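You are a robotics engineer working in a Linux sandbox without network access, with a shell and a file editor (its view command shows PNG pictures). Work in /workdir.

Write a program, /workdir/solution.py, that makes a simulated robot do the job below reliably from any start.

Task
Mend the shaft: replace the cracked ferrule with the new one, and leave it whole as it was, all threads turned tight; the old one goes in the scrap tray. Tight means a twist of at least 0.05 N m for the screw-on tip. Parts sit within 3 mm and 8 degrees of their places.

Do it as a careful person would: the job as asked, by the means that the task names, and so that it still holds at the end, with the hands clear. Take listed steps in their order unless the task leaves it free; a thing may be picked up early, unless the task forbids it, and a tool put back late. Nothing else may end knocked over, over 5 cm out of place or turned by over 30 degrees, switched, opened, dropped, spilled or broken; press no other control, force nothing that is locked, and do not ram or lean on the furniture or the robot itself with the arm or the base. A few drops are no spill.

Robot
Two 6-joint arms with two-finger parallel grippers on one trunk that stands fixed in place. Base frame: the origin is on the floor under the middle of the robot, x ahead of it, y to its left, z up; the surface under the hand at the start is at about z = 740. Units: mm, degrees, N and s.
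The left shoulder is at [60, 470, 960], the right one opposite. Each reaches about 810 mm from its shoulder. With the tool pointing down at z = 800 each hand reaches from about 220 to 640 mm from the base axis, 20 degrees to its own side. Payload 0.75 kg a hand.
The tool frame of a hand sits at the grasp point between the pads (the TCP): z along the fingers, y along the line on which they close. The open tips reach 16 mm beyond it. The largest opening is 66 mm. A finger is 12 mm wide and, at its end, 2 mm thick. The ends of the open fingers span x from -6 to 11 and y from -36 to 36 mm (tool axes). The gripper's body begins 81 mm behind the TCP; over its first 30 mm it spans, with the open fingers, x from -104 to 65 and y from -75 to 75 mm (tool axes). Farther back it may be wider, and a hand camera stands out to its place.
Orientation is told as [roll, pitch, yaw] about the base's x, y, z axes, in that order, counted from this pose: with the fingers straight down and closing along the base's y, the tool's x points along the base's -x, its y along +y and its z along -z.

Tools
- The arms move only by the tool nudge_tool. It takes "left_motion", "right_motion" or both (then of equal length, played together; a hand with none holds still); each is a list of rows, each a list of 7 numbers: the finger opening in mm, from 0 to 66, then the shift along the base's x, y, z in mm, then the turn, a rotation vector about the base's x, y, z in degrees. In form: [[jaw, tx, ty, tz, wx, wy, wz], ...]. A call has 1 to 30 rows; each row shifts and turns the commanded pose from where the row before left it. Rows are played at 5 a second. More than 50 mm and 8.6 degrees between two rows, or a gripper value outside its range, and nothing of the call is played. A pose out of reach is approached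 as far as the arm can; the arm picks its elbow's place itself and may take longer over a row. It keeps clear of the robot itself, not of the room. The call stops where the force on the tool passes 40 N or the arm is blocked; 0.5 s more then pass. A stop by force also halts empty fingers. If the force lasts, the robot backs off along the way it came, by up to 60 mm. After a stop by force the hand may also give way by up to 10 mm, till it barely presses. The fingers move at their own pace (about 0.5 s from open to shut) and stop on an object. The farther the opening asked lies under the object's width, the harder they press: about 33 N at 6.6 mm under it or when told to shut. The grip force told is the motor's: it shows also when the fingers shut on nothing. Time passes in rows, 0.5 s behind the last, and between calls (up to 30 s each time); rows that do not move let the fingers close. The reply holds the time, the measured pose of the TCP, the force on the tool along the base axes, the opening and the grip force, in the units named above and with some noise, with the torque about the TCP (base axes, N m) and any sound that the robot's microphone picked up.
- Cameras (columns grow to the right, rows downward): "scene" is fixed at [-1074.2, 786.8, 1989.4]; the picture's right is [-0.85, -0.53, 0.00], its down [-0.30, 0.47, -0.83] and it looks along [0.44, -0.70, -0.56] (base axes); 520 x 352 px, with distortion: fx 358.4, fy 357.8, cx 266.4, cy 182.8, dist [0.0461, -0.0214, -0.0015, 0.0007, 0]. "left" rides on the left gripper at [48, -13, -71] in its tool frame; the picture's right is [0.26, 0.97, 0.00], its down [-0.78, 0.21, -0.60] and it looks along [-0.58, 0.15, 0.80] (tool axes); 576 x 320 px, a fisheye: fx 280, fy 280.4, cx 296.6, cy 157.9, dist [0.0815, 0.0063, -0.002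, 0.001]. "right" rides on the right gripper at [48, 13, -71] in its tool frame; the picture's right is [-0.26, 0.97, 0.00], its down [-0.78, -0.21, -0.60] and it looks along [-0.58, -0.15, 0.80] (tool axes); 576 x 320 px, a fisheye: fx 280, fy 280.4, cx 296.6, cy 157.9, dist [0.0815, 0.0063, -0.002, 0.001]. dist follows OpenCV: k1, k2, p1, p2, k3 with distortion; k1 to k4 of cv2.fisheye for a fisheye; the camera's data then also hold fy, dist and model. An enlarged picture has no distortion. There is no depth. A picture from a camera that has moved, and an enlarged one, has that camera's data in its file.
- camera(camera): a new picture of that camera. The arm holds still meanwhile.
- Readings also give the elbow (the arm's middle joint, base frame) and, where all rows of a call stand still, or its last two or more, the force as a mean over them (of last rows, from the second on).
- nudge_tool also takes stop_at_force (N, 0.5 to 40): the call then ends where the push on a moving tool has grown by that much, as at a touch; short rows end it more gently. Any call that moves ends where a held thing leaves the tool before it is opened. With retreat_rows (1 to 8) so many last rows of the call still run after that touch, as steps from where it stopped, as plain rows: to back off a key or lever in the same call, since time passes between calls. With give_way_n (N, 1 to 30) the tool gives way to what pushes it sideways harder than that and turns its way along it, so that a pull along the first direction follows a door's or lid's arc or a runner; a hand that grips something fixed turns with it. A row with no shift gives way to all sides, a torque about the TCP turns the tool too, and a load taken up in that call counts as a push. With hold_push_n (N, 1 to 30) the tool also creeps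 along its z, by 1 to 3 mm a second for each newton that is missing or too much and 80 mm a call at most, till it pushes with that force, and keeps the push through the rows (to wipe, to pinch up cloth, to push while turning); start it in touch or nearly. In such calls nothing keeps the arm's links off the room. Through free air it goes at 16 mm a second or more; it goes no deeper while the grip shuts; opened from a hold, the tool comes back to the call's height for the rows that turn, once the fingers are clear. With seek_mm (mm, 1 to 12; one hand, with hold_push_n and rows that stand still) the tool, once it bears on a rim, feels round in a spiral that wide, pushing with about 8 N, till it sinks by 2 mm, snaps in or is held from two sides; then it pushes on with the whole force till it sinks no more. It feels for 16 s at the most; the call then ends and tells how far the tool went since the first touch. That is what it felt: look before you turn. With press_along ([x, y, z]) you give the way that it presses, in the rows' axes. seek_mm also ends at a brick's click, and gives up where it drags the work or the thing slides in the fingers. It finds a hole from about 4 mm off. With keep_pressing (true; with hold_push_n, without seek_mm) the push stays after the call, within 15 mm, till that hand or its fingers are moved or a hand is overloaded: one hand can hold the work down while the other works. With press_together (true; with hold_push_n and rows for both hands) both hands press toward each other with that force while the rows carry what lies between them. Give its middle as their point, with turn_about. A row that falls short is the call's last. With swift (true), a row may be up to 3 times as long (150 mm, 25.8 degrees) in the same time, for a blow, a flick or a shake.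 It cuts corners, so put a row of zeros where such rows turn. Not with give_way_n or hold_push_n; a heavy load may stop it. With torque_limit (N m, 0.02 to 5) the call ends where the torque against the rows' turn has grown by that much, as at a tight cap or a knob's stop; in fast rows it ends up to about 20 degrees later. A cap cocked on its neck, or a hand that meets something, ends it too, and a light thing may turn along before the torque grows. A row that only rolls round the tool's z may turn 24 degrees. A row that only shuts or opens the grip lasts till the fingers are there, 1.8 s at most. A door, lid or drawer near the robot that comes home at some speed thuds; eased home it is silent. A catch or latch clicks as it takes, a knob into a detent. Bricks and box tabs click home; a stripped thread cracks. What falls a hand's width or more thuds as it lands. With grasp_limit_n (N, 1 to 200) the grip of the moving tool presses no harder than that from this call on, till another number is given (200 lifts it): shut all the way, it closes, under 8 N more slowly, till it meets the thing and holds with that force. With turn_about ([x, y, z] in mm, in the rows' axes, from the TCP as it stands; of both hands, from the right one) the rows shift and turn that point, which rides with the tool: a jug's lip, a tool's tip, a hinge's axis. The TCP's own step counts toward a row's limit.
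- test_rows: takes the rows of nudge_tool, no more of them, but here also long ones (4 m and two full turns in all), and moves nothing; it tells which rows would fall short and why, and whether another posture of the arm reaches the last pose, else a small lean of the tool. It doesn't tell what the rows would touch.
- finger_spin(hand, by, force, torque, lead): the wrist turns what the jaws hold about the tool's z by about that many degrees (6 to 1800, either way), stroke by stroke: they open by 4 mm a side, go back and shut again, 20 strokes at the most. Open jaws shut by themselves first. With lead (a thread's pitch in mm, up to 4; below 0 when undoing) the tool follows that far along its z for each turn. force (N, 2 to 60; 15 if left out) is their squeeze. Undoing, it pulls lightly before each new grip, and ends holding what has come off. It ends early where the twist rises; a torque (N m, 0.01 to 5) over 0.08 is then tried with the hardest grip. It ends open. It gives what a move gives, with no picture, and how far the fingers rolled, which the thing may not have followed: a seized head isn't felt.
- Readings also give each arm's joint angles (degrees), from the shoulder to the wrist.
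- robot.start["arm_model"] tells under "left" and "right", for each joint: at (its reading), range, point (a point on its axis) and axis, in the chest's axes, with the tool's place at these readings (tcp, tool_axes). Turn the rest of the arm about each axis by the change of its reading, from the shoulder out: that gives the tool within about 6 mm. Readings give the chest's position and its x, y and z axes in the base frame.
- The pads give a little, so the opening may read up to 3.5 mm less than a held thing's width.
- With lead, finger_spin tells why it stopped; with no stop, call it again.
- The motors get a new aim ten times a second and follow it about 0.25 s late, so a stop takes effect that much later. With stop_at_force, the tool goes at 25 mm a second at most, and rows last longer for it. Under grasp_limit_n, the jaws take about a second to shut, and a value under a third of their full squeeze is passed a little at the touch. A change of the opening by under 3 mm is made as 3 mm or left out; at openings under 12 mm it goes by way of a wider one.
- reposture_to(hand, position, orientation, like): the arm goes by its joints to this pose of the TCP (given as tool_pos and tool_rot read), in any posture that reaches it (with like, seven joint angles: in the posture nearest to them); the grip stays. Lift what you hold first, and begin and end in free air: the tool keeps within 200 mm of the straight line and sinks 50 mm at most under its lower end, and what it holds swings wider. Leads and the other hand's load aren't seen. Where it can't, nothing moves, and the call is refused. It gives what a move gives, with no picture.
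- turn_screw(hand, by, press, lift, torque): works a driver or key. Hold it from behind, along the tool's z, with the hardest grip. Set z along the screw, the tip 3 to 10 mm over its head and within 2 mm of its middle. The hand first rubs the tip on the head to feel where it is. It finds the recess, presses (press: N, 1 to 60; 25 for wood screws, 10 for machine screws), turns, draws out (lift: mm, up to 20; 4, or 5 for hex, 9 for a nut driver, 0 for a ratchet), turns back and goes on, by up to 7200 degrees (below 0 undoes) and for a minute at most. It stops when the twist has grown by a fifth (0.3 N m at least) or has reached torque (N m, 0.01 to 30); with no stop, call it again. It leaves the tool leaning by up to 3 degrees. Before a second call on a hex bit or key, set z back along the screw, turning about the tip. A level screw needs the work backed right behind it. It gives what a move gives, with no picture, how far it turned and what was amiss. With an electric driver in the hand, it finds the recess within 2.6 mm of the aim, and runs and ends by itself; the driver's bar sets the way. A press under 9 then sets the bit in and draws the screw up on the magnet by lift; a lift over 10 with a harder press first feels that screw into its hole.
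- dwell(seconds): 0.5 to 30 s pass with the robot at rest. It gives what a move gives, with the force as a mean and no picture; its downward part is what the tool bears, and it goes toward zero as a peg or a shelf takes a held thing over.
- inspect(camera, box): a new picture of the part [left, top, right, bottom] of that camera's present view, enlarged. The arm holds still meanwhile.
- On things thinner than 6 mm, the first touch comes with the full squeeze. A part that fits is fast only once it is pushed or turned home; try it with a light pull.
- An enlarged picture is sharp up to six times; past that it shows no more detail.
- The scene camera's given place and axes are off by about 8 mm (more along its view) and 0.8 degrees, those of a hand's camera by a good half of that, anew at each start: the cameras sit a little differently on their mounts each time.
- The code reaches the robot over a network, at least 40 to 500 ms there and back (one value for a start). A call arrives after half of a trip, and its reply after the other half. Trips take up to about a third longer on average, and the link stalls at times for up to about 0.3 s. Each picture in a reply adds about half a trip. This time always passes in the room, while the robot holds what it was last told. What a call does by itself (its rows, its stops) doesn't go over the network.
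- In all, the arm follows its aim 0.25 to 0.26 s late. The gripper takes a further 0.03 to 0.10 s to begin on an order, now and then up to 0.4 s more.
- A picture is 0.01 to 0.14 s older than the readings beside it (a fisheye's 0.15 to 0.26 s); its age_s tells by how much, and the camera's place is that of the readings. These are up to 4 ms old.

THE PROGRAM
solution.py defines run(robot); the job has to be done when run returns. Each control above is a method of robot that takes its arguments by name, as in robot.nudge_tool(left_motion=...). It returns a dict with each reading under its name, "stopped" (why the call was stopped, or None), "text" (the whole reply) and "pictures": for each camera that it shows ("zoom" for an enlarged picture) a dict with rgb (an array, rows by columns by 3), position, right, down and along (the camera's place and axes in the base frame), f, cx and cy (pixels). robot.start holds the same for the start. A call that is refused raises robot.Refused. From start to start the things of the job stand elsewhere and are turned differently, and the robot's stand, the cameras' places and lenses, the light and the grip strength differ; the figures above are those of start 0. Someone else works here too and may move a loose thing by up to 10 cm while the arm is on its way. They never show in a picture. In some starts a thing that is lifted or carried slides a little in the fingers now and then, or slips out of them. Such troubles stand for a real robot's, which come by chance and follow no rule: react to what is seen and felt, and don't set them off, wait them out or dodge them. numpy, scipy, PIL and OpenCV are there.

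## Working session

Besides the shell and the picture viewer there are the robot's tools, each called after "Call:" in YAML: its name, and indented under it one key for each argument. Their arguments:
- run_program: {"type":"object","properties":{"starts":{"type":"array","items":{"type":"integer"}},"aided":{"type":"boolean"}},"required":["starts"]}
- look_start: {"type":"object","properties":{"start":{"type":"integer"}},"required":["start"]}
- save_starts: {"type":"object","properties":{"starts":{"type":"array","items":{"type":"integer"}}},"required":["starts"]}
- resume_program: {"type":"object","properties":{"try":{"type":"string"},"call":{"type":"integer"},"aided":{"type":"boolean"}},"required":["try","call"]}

Start 0 reads:
time_s: 0.0
left_tool_pos: [327.8, 130.7, 1008.2]
left_tool_rot: [0.7, 0.6, -0.2]
left_ft_force: [-0.6, -0.3, -0.7]
left_moment: [0.01, 0.03, 0.03]
left_finger_gap: 66.0
left_grasp_force: 0.1
left_joint angles: [51.7, 15.2, 0.0, 79.7, 0.1, 86.0, 51.4]
left_elbow: [145.1, 363.2, 1234.0]
right_tool_pos: [277.6, -79.6, 1049.0]
right_tool_rot: [-0.8, 0.4, 0.2]
right_ft_force: [0.5, 0.3, -0.6]
right_moment: [0.0, -0.03, 0.0]
right_finger_gap: 66.0
right_grasp_force: 0.0
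right_joint angles: [60.9, 18.3, 0.0, 67.3, 0.0, 95.3, 60.6]
right_elbow: [133.0, -338.1, 1226.1]
chest position: [-0.0, 0.1, 960.1]
chest axes: [[1.0, -0.0004, 0.0], [0.0004, 1.0, 0.0], [0.0, 0.0, 1.0]]
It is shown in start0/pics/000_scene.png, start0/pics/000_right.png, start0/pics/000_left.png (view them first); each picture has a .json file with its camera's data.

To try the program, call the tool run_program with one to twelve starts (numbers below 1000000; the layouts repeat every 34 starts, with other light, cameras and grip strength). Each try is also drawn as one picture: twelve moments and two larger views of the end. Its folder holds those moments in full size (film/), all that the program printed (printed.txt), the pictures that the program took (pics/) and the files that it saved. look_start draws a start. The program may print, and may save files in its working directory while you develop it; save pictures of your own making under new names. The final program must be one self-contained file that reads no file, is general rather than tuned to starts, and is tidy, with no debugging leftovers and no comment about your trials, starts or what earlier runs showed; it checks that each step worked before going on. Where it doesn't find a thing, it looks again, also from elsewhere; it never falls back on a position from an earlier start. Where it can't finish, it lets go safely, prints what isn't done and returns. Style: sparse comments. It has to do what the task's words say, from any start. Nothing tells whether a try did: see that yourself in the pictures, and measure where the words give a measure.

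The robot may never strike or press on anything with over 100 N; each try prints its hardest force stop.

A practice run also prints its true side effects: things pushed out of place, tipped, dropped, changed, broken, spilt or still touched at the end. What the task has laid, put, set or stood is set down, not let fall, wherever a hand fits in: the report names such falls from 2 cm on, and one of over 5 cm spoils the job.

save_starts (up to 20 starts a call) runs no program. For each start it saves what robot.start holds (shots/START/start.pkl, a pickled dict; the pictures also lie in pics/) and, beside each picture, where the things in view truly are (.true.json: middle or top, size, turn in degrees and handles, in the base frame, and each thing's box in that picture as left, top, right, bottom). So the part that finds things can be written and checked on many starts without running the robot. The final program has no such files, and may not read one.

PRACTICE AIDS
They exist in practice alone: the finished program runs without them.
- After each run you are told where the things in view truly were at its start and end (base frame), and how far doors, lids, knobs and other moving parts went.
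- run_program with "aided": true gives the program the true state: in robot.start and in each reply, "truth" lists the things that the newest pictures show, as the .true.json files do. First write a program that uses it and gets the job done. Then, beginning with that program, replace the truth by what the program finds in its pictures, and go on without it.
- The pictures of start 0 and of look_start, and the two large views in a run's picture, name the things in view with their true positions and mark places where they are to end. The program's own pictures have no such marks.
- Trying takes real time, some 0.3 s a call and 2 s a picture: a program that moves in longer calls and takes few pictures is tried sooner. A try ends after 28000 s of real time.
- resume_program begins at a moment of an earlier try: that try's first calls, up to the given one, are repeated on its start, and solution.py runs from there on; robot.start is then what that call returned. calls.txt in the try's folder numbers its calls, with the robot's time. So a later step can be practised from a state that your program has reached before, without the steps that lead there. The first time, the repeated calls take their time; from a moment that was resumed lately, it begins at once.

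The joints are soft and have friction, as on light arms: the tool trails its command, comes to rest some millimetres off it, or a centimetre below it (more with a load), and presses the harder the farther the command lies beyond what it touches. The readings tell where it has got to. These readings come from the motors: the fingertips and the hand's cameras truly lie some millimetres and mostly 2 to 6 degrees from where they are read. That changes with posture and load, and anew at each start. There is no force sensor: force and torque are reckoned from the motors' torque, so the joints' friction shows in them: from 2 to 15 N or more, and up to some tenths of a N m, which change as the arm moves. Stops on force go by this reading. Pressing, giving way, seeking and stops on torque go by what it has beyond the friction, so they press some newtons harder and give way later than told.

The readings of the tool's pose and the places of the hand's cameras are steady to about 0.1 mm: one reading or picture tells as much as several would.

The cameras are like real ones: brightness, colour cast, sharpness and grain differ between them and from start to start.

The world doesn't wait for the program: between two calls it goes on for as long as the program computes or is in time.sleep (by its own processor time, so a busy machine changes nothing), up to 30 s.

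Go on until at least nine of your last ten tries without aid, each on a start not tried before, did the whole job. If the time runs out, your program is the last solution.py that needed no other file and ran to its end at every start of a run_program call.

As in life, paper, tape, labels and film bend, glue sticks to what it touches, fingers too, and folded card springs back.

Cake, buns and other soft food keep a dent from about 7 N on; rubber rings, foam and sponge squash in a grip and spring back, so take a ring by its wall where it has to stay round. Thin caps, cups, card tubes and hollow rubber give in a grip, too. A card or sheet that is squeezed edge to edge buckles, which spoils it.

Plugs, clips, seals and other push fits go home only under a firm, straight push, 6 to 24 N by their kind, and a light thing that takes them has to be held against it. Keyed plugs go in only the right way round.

```bash
cd /workdir; ls -laR . | head -50; cat start0/pics/*.json; nproc; free -g; python3 -c "import cv2, scipy, numpy; print(cv2.__version__, scipy.__version__, numpy.__version__)"
```

```text
.:
total 16
drwxr-xr-x  4 agent agent 4096 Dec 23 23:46 .
drwxr-xr-x 22 root  root  4096 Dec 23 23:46 ..
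drwxr-xr-x  2 agent agent 4096 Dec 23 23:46 pics
drwxr-xr-x  3 agent agent 4096 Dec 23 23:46 start0

./pics:
total 8
drwxr-xr-x 2 agent agent 4096 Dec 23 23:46 .
drwxr-xr-x 4 agent agent 4096 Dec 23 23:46 ..

./start0:
total 12
drwxr-xr-x 3 agent agent 4096 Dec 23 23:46 .
drwxr-xr-x 4 agent agent 4096 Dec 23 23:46 ..
drwxr-xr-x 2 agent agent 4096 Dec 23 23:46 pics

./start0/pics:
total 736
drwxr-xr-x 2 agent agent   4096 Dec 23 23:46 .
drwxr-xr-x 3 agent agent   4096 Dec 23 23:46 ..
-rw-r--r-- 1 agent agent    269 Jan  1  1970 000_left.json
-rw-r--r-- 1 agent agent 219594 Jan  1  1970 000_left.png
-rw-r--r-- 1 agent agent    272 Jan  1  1970 000_right.json
-rw-r--r-- 1 agent agent 221280 Jan  1  1970 000_right.png
-rw-r--r-- 1 agent agent    277 Jan  1  1970 000_scene.json
-rw-r--r-- 1 agent agent 284780 Jan  1  1970 000_scene.png
{"position": [281.2, 117.0, 1080.7], "right": [-0.2525, 0.9675, 0.014], "down": [0.7818, 0.1954, 0.5921], "along": [0.5702, 0.1604, -0.8058], "f": 280.0, "cx": 296.6, "cy": 157.9, "fy": 280.4, "dist": [0.0815, 0.0063, -0.002, 0.001], "model": "fisheye", "age_s": 0.167}{"position": [230.2, -67.1, 1120.3], "right": [0.2526, 0.9675, -0.0143], "down": [0.7801, -0.1949, 0.5946], "along": [0.5724, -0.1613, -0.8039], "f": 280.0, "cx": 296.6, "cy": 157.9, "fy": 280.4, "dist": [0.0815, 0.0063, -0.002, 0.001], "model": "fisheye", "age_s": 0.233}{"position": [-1074.2, 786.8, 1989.4], "right": [-0.847, -0.5316, 0.0], "down": [-0.2951, 0.4701, -0.8318], "along": [0.4422, -0.7045, -0.5551], "f": 358.4, "cx": 266.4, "cy": 182.8, "fy": 357.8, "dist": [0.0461, -0.0214, -0.0015, 0.0007, 0], "model": "radial", "age_s": 0.066}2
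               total        used        free      shared  buff/cache   available
Mem:               3           0           3           0           0           3
Swap:              0           0           0
4.12.0 1.16.1 2.3.5
```

View /workdir/start0/pics/000_scene.png

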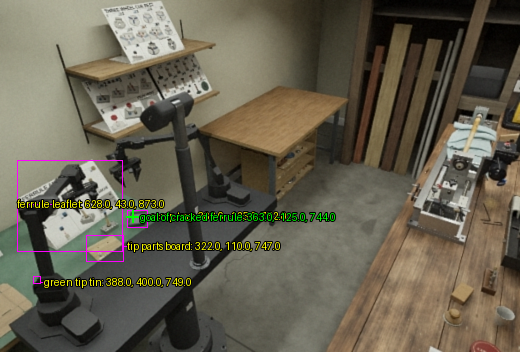

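View /workdir/start0/pics/000_right.png

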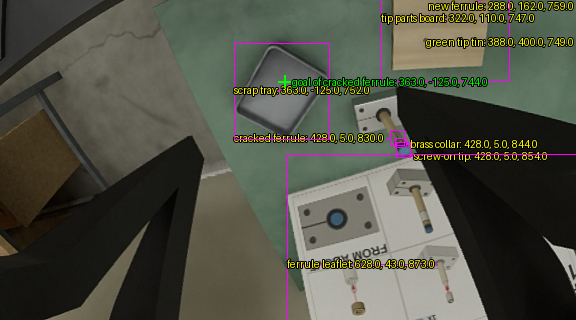

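View /workdir/start0/pics/000_left.png

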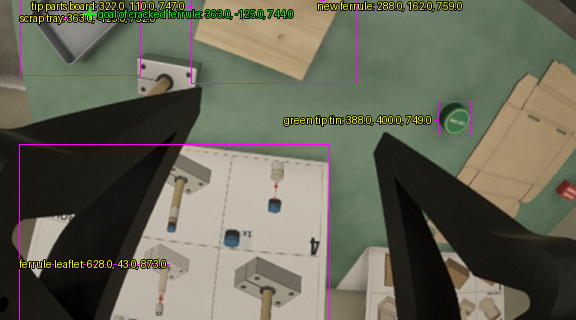

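Call:
save_starts:
  starts: [0,1,2,3,4,5,6,7,8,9,10,11,12,13,14,15,16,17,18,19]

```text
shots/0: start.pkl, pics/000_scene.true.json, pics/000_right.true.json, pics/000_left.true.json
shots/1: start.pkl, pics/000_scene.true.json, pics/000_right.true.json, pics/000_left.true.json
shots/2: start.pkl, pics/000_scene.true.json, pics/000_right.true.json, pics/000_left.true.json
shots/3: start.pkl, pics/000_scene.true.json, pics/000_right.true.json, pics/000_left.true.json
shots/4: start.pkl, pics/000_scene.true.json, pics/000_right.true.json, pics/000_left.true.json
shots/5: start.pkl, pics/000_scene.true.json, pics/000_right.true.json, pics/000_left.true.json
shots/6: start.pkl, pics/000_scene.true.json, pics/000_right.true.json, pics/000_left.true.json
shots/7: start.pkl, pics/000_scene.true.json, pics/000_right.true.json, pics/000_left.true.json
shots/8: start.pkl, pics/000_scene.true.json, pics/000_right.true.json, pics/000_left.true.json
shots/9: start.pkl, pics/000_scene.true.json, pics/000_right.true.json, pics/000_left.true.json
shots/10: start.pkl, pics/000_scene.true.json, pics/000_right.true.json, pics/000_left.true.json
shots/11: start.pkl, pics/000_scene.true.json, pics/000_right.true.json, pics/000_left.true.json
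shots/12: start.pkl, pics/000_scene.true.json, pics/000_right.true.json, pics/000_left.true.json
shots/13: start.pkl, pics/000_scene.true.json, pics/000_right.true.json, pics/000_left.true.json
shots/14: start.pkl, pics/000_scene.true.json, pics/000_right.true.json, pics/000_left.true.json
shots/15: start.pkl, pics/000_scene.true.json, pics/000_right.true.json, pics/000_left.true.json
shots/16: start.pkl, pics/000_scene.true.json, pics/000_right.true.json, pics/000_left.true.json
shots/17: start.pkl, pics/000_scene.true.json, pics/000_right.true.json, pics/000_left.true.json
shots/18: start.pkl, pics/000_scene.true.json, pics/000_right.true.json, pics/000_left.true.json
shots/19: start.pkl, pics/000_scene.true.json, pics/000_right.true.json, pics/000_left.true.json
```

Call:
look_start:
  start: 1

```text
time_s: 0.0
left_tool_pos: [306.0, 177.6, 1098.2]
left_tool_rot: [0.6, 0.4, -0.2]
left_ft_force: [0.4, 0.4, 0.5]
left_moment: [0.01, -0.01, 0.0]
left_finger_gap: 66.0
left_grasp_force: 0.1
left_joint angles: [49.9, 5.5, 0.0, 75.9, 0.0, 99.4, 49.7]
left_elbow: [117.0, 403.0, 1252.9]
right_tool_pos: [282.3, -58.4, 1053.4]
right_tool_rot: [-0.8, 0.4, 0.2]
right_ft_force: [0.1, -0.3, 0.8]
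right_moment: [0.03, 0.0, 0.0]
right_finger_gap: 66.0
right_grasp_force: 0.1
right_joint angles: [61.6, 23.5, 0.0, 58.5, 0.0, 98.9, 61.3]
right_elbow: [143.0, -317.0, 1211.0]
chest position: [0.2, 0.1, 959.9]
chest axes: [[1.0, -0.0004, 0.0], [0.0004, 1.0, 0.0], [0.0, 0.0, 1.0]]
pictures: runs/002_start1/pics/000_scene.png, runs/002_start1/pics/000_right.png, runs/002_start1/pics/000_left.png
```

```bash
cd /workdir; ls -R shots/0; cat shots/0/pics/*.true.json; python3 -c "
import pickle
d=pickle.load(open('shots/0/start.pkl','rb'))
for k,v in d.items():
    if k=='pictures':
        for c,p in v.items(): print(c,{a:(b if a!='rgb' else b.shape) for a,b in p.items()})
    else: print(k,repr(v))
"
```

```text
shots/0:
pics
start.pkl

shots/0/pics:
000_left.json
000_left.png
000_left.true.json
000_right.json
000_right.png
000_right.true.json
000_scene.json
000_scene.png
000_scene.true.json
{"time_s": 0.0, "things": [{"name": "new ferrule", "centre": [288.0, 162.0, 759.0], "size": [13.0, 13.0, 20.0], "yaw": 49.0, "tilt": 0, "foot_top_z": [749.0, 769.0], "box": [317, -16, 332, -1]}, {"name": "brass collar", "centre": [428.0, 5.0, 844.0], "size": [13.0, 13.0, 8.0], "yaw": -90.0, "tilt": 0, "foot_top_z": [840.0, 848.0]}, {"name": "screw-on tip", "centre": [428.0, 5.0, 854.0], "size": [13.0, 13.0, 12.0], "yaw": -90.0, "tilt": 0, "foot_top_z": [848.0, 860.0]}, {"name": "cracked ferrule", "centre": [428.0, 5.0, 830.0], "size": [13.0, 13.0, 20.0], "yaw": -90.0, "tilt": 0, "foot_top_z": [820.0, 840.0]}, {"name": "scrap", "top": [363.0, -125.0, 744.0], "size": [104.0, 84.0], "yaw": -48.0}, {"name": "tip parts board", "centre": [322.0, 110.0, 747.0], "size": [140.0, 130.0, 15.0], "yaw": -99.0, "tilt": 0, "foot_top_z": [740.0, 755.0], "box": [191, -73, 357, 83]}, {"name": "scrap tray",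 "centre": [363.0, -125.0, 752.0], "size": [110.0, 90.0, 24.0], "yaw": -48.0, "tilt": 0, "foot_top_z": [740.0, 764.0], "box": [20, -57, 140, 75]}, {"name": "ferrule leaflet", "centre": [628.0, 43.0, 873.0], "size": [420.0, 193.0, 265.0], "yaw": -85.0, "tilt": 0, "foot_top_z": [740.0, 1005.0], "box": [19, 144, 329, 379]}, {"name": "green tip tin", "centre": [388.0, 400.0, 749.0], "size": [45.0, 45.0, 19.0], "yaw": -90.0, "tilt": 0, "foot_top_z": [740.0, 759.0], "box": [438, 101, 471, 135]}]}{"time_s": 0.0, "things": [{"name": "new ferrule", "centre": [288.0, 162.0, 759.0], "size": [13.0, 13.0, 20.0], "yaw": 49.0, "tilt": 0, "foot_top_z": [749.0, 769.0], "box": [470, -17, 491, -2]}, {"name": "brass collar", "centre": [428.0, 5.0, 844.0], "size": [13.0, 13.0, 8.0], "yaw": -90.0, "tilt": 0, "foot_top_z": [840.0, 848.0], "box": [395, 138, 406, 147]}, {"name": "screw-on tip", "centre": [428.0, 5.0, 854.0], "size": [13.0, 13.0, 12.0], "yaw": -90.0, "tilt": 0, "foot_top_z": [848.0, 860.0], "box": [396, 142, 410, 157]}, {"name": "cracked ferrule", "centre": [428.0, 5.0, 830.0], "size": [13.0, 13.0, 20.0], "yaw": -90.0, "tilt": 0, "foot_top_z": [820.0, 840.0], "box": [390, 130, 404, 145]}, {"name": "scrap", "top": [363.0, -125.0, 744.0], "size": [104.0, 84.0], "yaw": -48.0}, {"name": "tip parts board", "centre": [322.0, 110.0, 747.0], "size": [140.0, 130.0, 15.0], "yaw": -99.0, "tilt": 0, "foot_top_z": [740.0, 755.0], "box": [381, -46, 509, 81]}, {"name": "scrap tray", "centre": [363.0, -125.0, 752.0], "size": [110.0, 90.0, 24.0], "yaw": -48.0, "tilt": 0, "foot_top_z": [740.0, 764.0], "box": [234, 43, 329, 139]}, {"name": "ferrule leaflet", "centre": [628.0, 43.0, 873.0], "size": [420.0, 193.0, 265.0], "yaw": -85.0, "tilt": 0, "foot_top_z": [740.0, 1005.0], "box": [287, 154, 602,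 375]}, {"name": "green tip tin", "centre": [388.0, 400.0, 749.0], "size": [45.0, 45.0, 19.0], "yaw": -90.0, "tilt": 0, "foot_top_z": [740.0, 759.0], "box": [576, 21, 609, 60]}]}{"time_s": 0.0, "things": [{"name": "new ferrule", "centre": [288.0, 162.0, 759.0], "size": [13.0, 13.0, 20.0], "yaw": 49.0, "tilt": 0, "foot_top_z": [749.0, 769.0]}, {"name": "brass collar", "centre": [428.0, 5.0, 844.0], "size": [13.0, 13.0, 8.0], "yaw": -90.0, "tilt": 0, "foot_top_z": [840.0, 848.0]}, {"name": "screw-on tip", "centre": [428.0, 5.0, 854.0], "size": [13.0, 13.0, 12.0], "yaw": -90.0, "tilt": 0, "foot_top_z": [848.0, 860.0]}, {"name": "cracked ferrule", "centre": [428.0, 5.0, 830.0], "size": [13.0, 13.0, 20.0], "yaw": -90.0, "tilt": 0, "foot_top_z": [820.0, 840.0]}, {"name": "scrap", "top": [363.0, -125.0, 744.0], "size": [104.0, 84.0], "yaw": -48.0}, {"name": "tip parts board", "centre": [322.0, 110.0, 747.0], "size": [140.0, 130.0, 15.0], "yaw": -99.0, "tilt": 0, "foot_top_z": [740.0, 755.0], "box": [86, 235, 123, 261]}, {"name": "scrap tray", "centre": [363.0, -125.0, 752.0], "size": [110.0, 90.0, 24.0], "yaw": -48.0, "tilt": 0, "foot_top_z": [740.0, 764.0], "box": [127, 210, 147, 227]}, {"name": "ferrule leaflet", "centre": [628.0, 43.0, 873.0], "size": [420.0, 193.0, 265.0], "yaw": -85.0, "tilt": 0, "foot_top_z": [740.0, 1005.0], "box": [17, 160, 122, 251]}, {"name": "green tip tin", "centre": [388.0, 400.0, 749.0], "size": [45.0, 45.0, 19.0], "yaw": -90.0, "tilt": 0, "foot_top_z": [740.0, 759.0], "box": [33, 276, 40, 283]}]}stopped None
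text 'time_s: 0.0\nleft_tool_pos: [327.8, 130.7, 1008.2]\nleft_tool_rot: [0.7, 0.6, -0.2]\nleft_ft_force: [-0.6, -0.3, -0.7]\nleft_moment: [0.01, 0.03, 0.03]\nleft_finger_gap: 66.0\nleft_grasp_force: 0.1\nleft_joint angles: [51.7, 15.2, 0.0, 79.7, 0.1, 86.0, 51.4]\nleft_elbow: [145.1, 363.2, 1234.0]\nright_tool_pos: [277.6, -79.6, 1049.0]\nright_tool_rot: [-0.8, 0.4, 0.2]\nright_ft_force: [0.5, 0.3, -0.6]\nright_moment: [0.0, -0.03, 0.0]\nright_finger_gap: 66.0\nright_grasp_force: 0.0\nright_joint angles: [60.9, 18.3, 0.0, 67.3, 0.0, 95.3, 60.6]\nright_elbow: [133.0, -338.1, 1226.1]\nchest position: [-0.0, 0.1, 960.1]\nchest axes: [[1.0, -0.0004, 0.0], [0.0004, 1.0, 0.0], [0.0, 0.0, 1.0]]'
time_s 0.0
left_tool_pos [327.8, 130.7, 1008.2]
left_tool_rot [0.7, 0.6, -0.2]
left_ft_force [-0.6, -0.3, -0.7]
left_moment [0.01, 0.03, 0.03]
left_finger_gap 66.0
left_grasp_force 0.1
left_joint angles [51.7, 15.2, 0.0, 79.7, 0.1, 86.0, 51.4]
left_elbow [145.1, 363.2, 1234.0]
right_tool_pos [277.6, -79.6, 1049.0]
right_tool_rot [-0.8, 0.4, 0.2]
right_ft_force [0.5, 0.3, -0.6]
right_moment [0.0, -0.03, 0.0]
right_finger_gap 66.0
right_grasp_force 0.0
right_joint angles [60.9, 18.3, 0.0, 67.3, 0.0, 95.3, 60.6]
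right_elbow [133.0, -338.1, 1226.1]
chest position [-0.0, 0.1, 960.1]
chest axes [[1.0, -0.0004, 0.0], [0.0004, 1.0, 0.0], [0.0, 0.0, 1.0]]
scene {'position': array([-1074.2,   786.8,  1989.4]), 'right': array([-0.847 , -0.5316,  0.    ]), 'down': array([-0.2951,  0.4701, -0.8318]), 'along': array([ 0.4422, -0.7045, -0.5551]), 'f': 358.4, 'cx': 266.4, 'cy': 182.8, 'fy': 357.8, 'dist': array([ 0.0461, -0.0214, -0.0015,  0.0007,  0.    ]), 'model': 'radial', 'age_s': 0.066, 'rgb': (352, 520, 3)}
right {'position': array([ 230.2,  -67.1, 1120.3]), 'right': array([ 0.2526,  0.9675, -0.0143]), 'down': array([ 0.7801, -0.1949,  0.5946]), 'along': array([ 0.5724, -0.1613, -0.8039]), 'f': 280.0, 'cx': 296.6, 'cy': 157.9, 'fy': 280.4, 'dist': array([ 0.0815,  0.0063, -0.002 ,  0.001 ]), 'model': 'fisheye', 'age_s': 0.233, 'rgb': (320, 576, 3)}
left {'position': array([ 281.2,  117. , 1080.7]), 'right': array([-0.2525,  0.9675,  0.014 ]), 'down': array([0.7818, 0.1954, 0.5921]), 'along': array([ 0.5702,  0.1604, -0.8058]), 'f': 280.0, 'cx': 296.6, 'cy': 157.9, 'fy': 280.4, 'dist': array([ 0.0815,  0.0063, -0.002 ,  0.001 ]), 'model': 'fisheye', 'age_s': 0.167, 'rgb': (320, 576, 3)}
arm_model {'left': {'at': [51.69, 15.21, 0.0, 79.69, 0.06, 86.0, 51.44], 'range': [[-175.0, 175.0], [-104.0, 70.0], [0.0, 0.0], [2.0, 178.0], [-175.0, 175.0], [-105.0, 126.0], [-175.0, 175.0]], 'point': [[60.0, 470.0, -48.0], [60.0, 470.0, 0.0], [60.0, 470.0, 0.0], [144.4, 363.2, 273.9], [267.9, 206.8, 256.8], [329.7, 128.6, 248.3], [328.6, 129.8, 143.5]], 'axis': [[0.0, 0.0, -1.0], [0.7847, 0.6199, 0.0], [0.0, 0.0, 0.0], [0.7847, 0.6199, 0.0], [-0.6176, 0.7818, 0.0854], [0.7847, 0.6199, -0.0011], [0.0106, -0.0116, 0.9999]], 'slides': [False, False, False, False, False, False, False], 'tcp': [327.6, 130.9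, 48.5], 'tool_axes': [[-0.9999, 0.0034, 0.0098], [0.0035, 0.9999, 0.0116], [-0.0098, 0.0116, -0.9999]]}, 'right': {'at': [60.87, 18.34, 0.0, 67.3, 0.0, 95.26, 60.62], 'range': [[-175.0, 175.0], [-104.0, 70.0], [0.0, 0.0], [2.0, 178.0], [-175.0, 175.0], [-105.0, 126.0], [-175.0, 175.0]], 'point': [[60.0, -470.0, -48.1], [60.0, -470.0, 0.0], [60.0, -470.0, 0.0], [133.5, -338.2, 266.0], [230.5, -164.0, 281.2], [279.1, -76.9, 288.8], [278.3, -78.3, 184.1]], 'axis': [[0.0, 0.0, 1.0], [-0.8736, 0.4867, 0.0], [0.0, 0.0, 0.0], [-0.8736, 0.4867, 0.0], [0.4853, 0.871, 0.076], [-0.8736, 0.4867, 0.0], [-0.0076, -0.0137, -0.9999]], 'slides': [False, False, False, False, False, False, False], 'tcp': [277.6, -79.6, 89.1], 'tool_axes': [[-1.0, -0.0036, 0.0069], [-0.0037, 0.9999, -0.0137], [-0.0068, -0.0137, -0.9999]]}}
```

Call:
save_starts:
  starts: [20,21,22,23,24,25,26,27,28,29,30,31,32,33]

```text
shots/20: start.pkl, pics/000_scene.true.json, pics/000_right.true.json, pics/000_left.true.json
shots/21: start.pkl, pics/000_scene.true.json, pics/000_right.true.json, pics/000_left.true.json
shots/22: start.pkl, pics/000_scene.true.json, pics/000_right.true.json, pics/000_left.true.json
shots/23: start.pkl, pics/000_scene.true.json, pics/000_right.true.json, pics/000_left.true.json
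shots/24: start.pkl, pics/000_scene.true.json, pics/000_right.true.json, pics/000_left.true.json
shots/25: start.pkl, pics/000_scene.true.json, pics/000_right.true.json, pics/000_left.true.json
shots/26: start.pkl, pics/000_scene.true.json, pics/000_right.true.json, pics/000_left.true.json
shots/27: start.pkl, pics/000_scene.true.json, pics/000_right.true.json, pics/000_left.true.json
shots/28: start.pkl, pics/000_scene.true.json, pics/000_right.true.json, pics/000_left.true.json
shots/29: start.pkl, pics/000_scene.true.json, pics/000_right.true.json, pics/000_left.true.json
shots/30: start.pkl, pics/000_scene.true.json, pics/000_right.true.json, pics/000_left.true.json
shots/31: start.pkl, pics/000_scene.true.json, pics/000_right.true.json, pics/000_left.true.json
shots/32: start.pkl, pics/000_scene.true.json, pics/000_right.true.json, pics/000_left.true.json
shots/33: start.pkl, pics/000_scene.true.json, pics/000_right.true.json, pics/000_left.true.json
```

```bash
cd /workdir; cat > tools_list.py <<'E'
import pickle,json,glob
for s in range(34):
    th={}
    for f in glob.glob(f'shots/{s}/pics/*.true.json'):
        for t in json.load(open(f))['things']: th[t['name']]=t
    d=pickle.load(open(f'shots/{s}/start.pkl','rb'))
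    print(s,d['left_tool_pos'],d['right_tool_pos'], d['pictures']['scene']['position'])
    for n,t in sorted(th.items()):
        if n in('scrap',):continue
        print('    ',n,t.get('centre',t.get('top')),t['size'],t['yaw'])
E
python3 tools_list.py
```

```text
0 [327.8, 130.7, 1008.2] [277.6, -79.6, 1049.0] [-1074.2   786.8  1989.4]
     brass collar [428.0, 5.0, 844.0] [13.0, 13.0, 8.0] -90.0
     cracked ferrule [428.0, 5.0, 830.0] [13.0, 13.0, 20.0] -90.0
     ferrule leaflet [628.0, 43.0, 873.0] [420.0, 193.0, 265.0] -85.0
     green tip tin [388.0, 400.0, 749.0] [45.0, 45.0, 19.0] -90.0
     new ferrule [288.0, 162.0, 759.0] [13.0, 13.0, 20.0] 49.0
     scrap tray [363.0, -125.0, 752.0] [110.0, 90.0, 24.0] -48.0
     screw-on tip [428.0, 5.0, 854.0] [13.0, 13.0, 12.0] -90.0
     tip parts board [322.0, 110.0, 747.0] [140.0, 130.0, 15.0] -99.0
1 [306.0, 177.6, 1098.2] [282.3, -58.4, 1053.4] [  -9.3  859.  1542.5]
     cracked ferrule [428.0, 55.0, 830.0] [13.0, 13.0, 20.0] -90.0
     new ferrule [336.0, 122.0, 759.0] [13.0, 13.0, 20.0] -77.0
     scrap tray [412.0, -65.0, 752.0] [110.0, 90.0, 24.0] 5.0
     screw-on tip [428.0, 55.0, 854.0] [13.0, 13.0, 12.0] -90.0
     tip parts board [316.0, 186.0, 747.0] [140.0, 130.0, 15.0] -64.0
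2 [337.2, 103.0, 1008.4] [295.9, -192.9, 1088.7] [ -696.7 -1953.5  2191.9]
     brass collar [378.0, -45.0, 844.0] [13.0, 13.0, 8.0] -90.0Traceback (most recent call last):
  File "/workdir/tools_list.py", line 10, in <module>
    print('    ',n,t.get('centre',t.get('top')),t['size'],t['yaw'])
                                                ~^^^^^^^^
KeyError: 'size'
```

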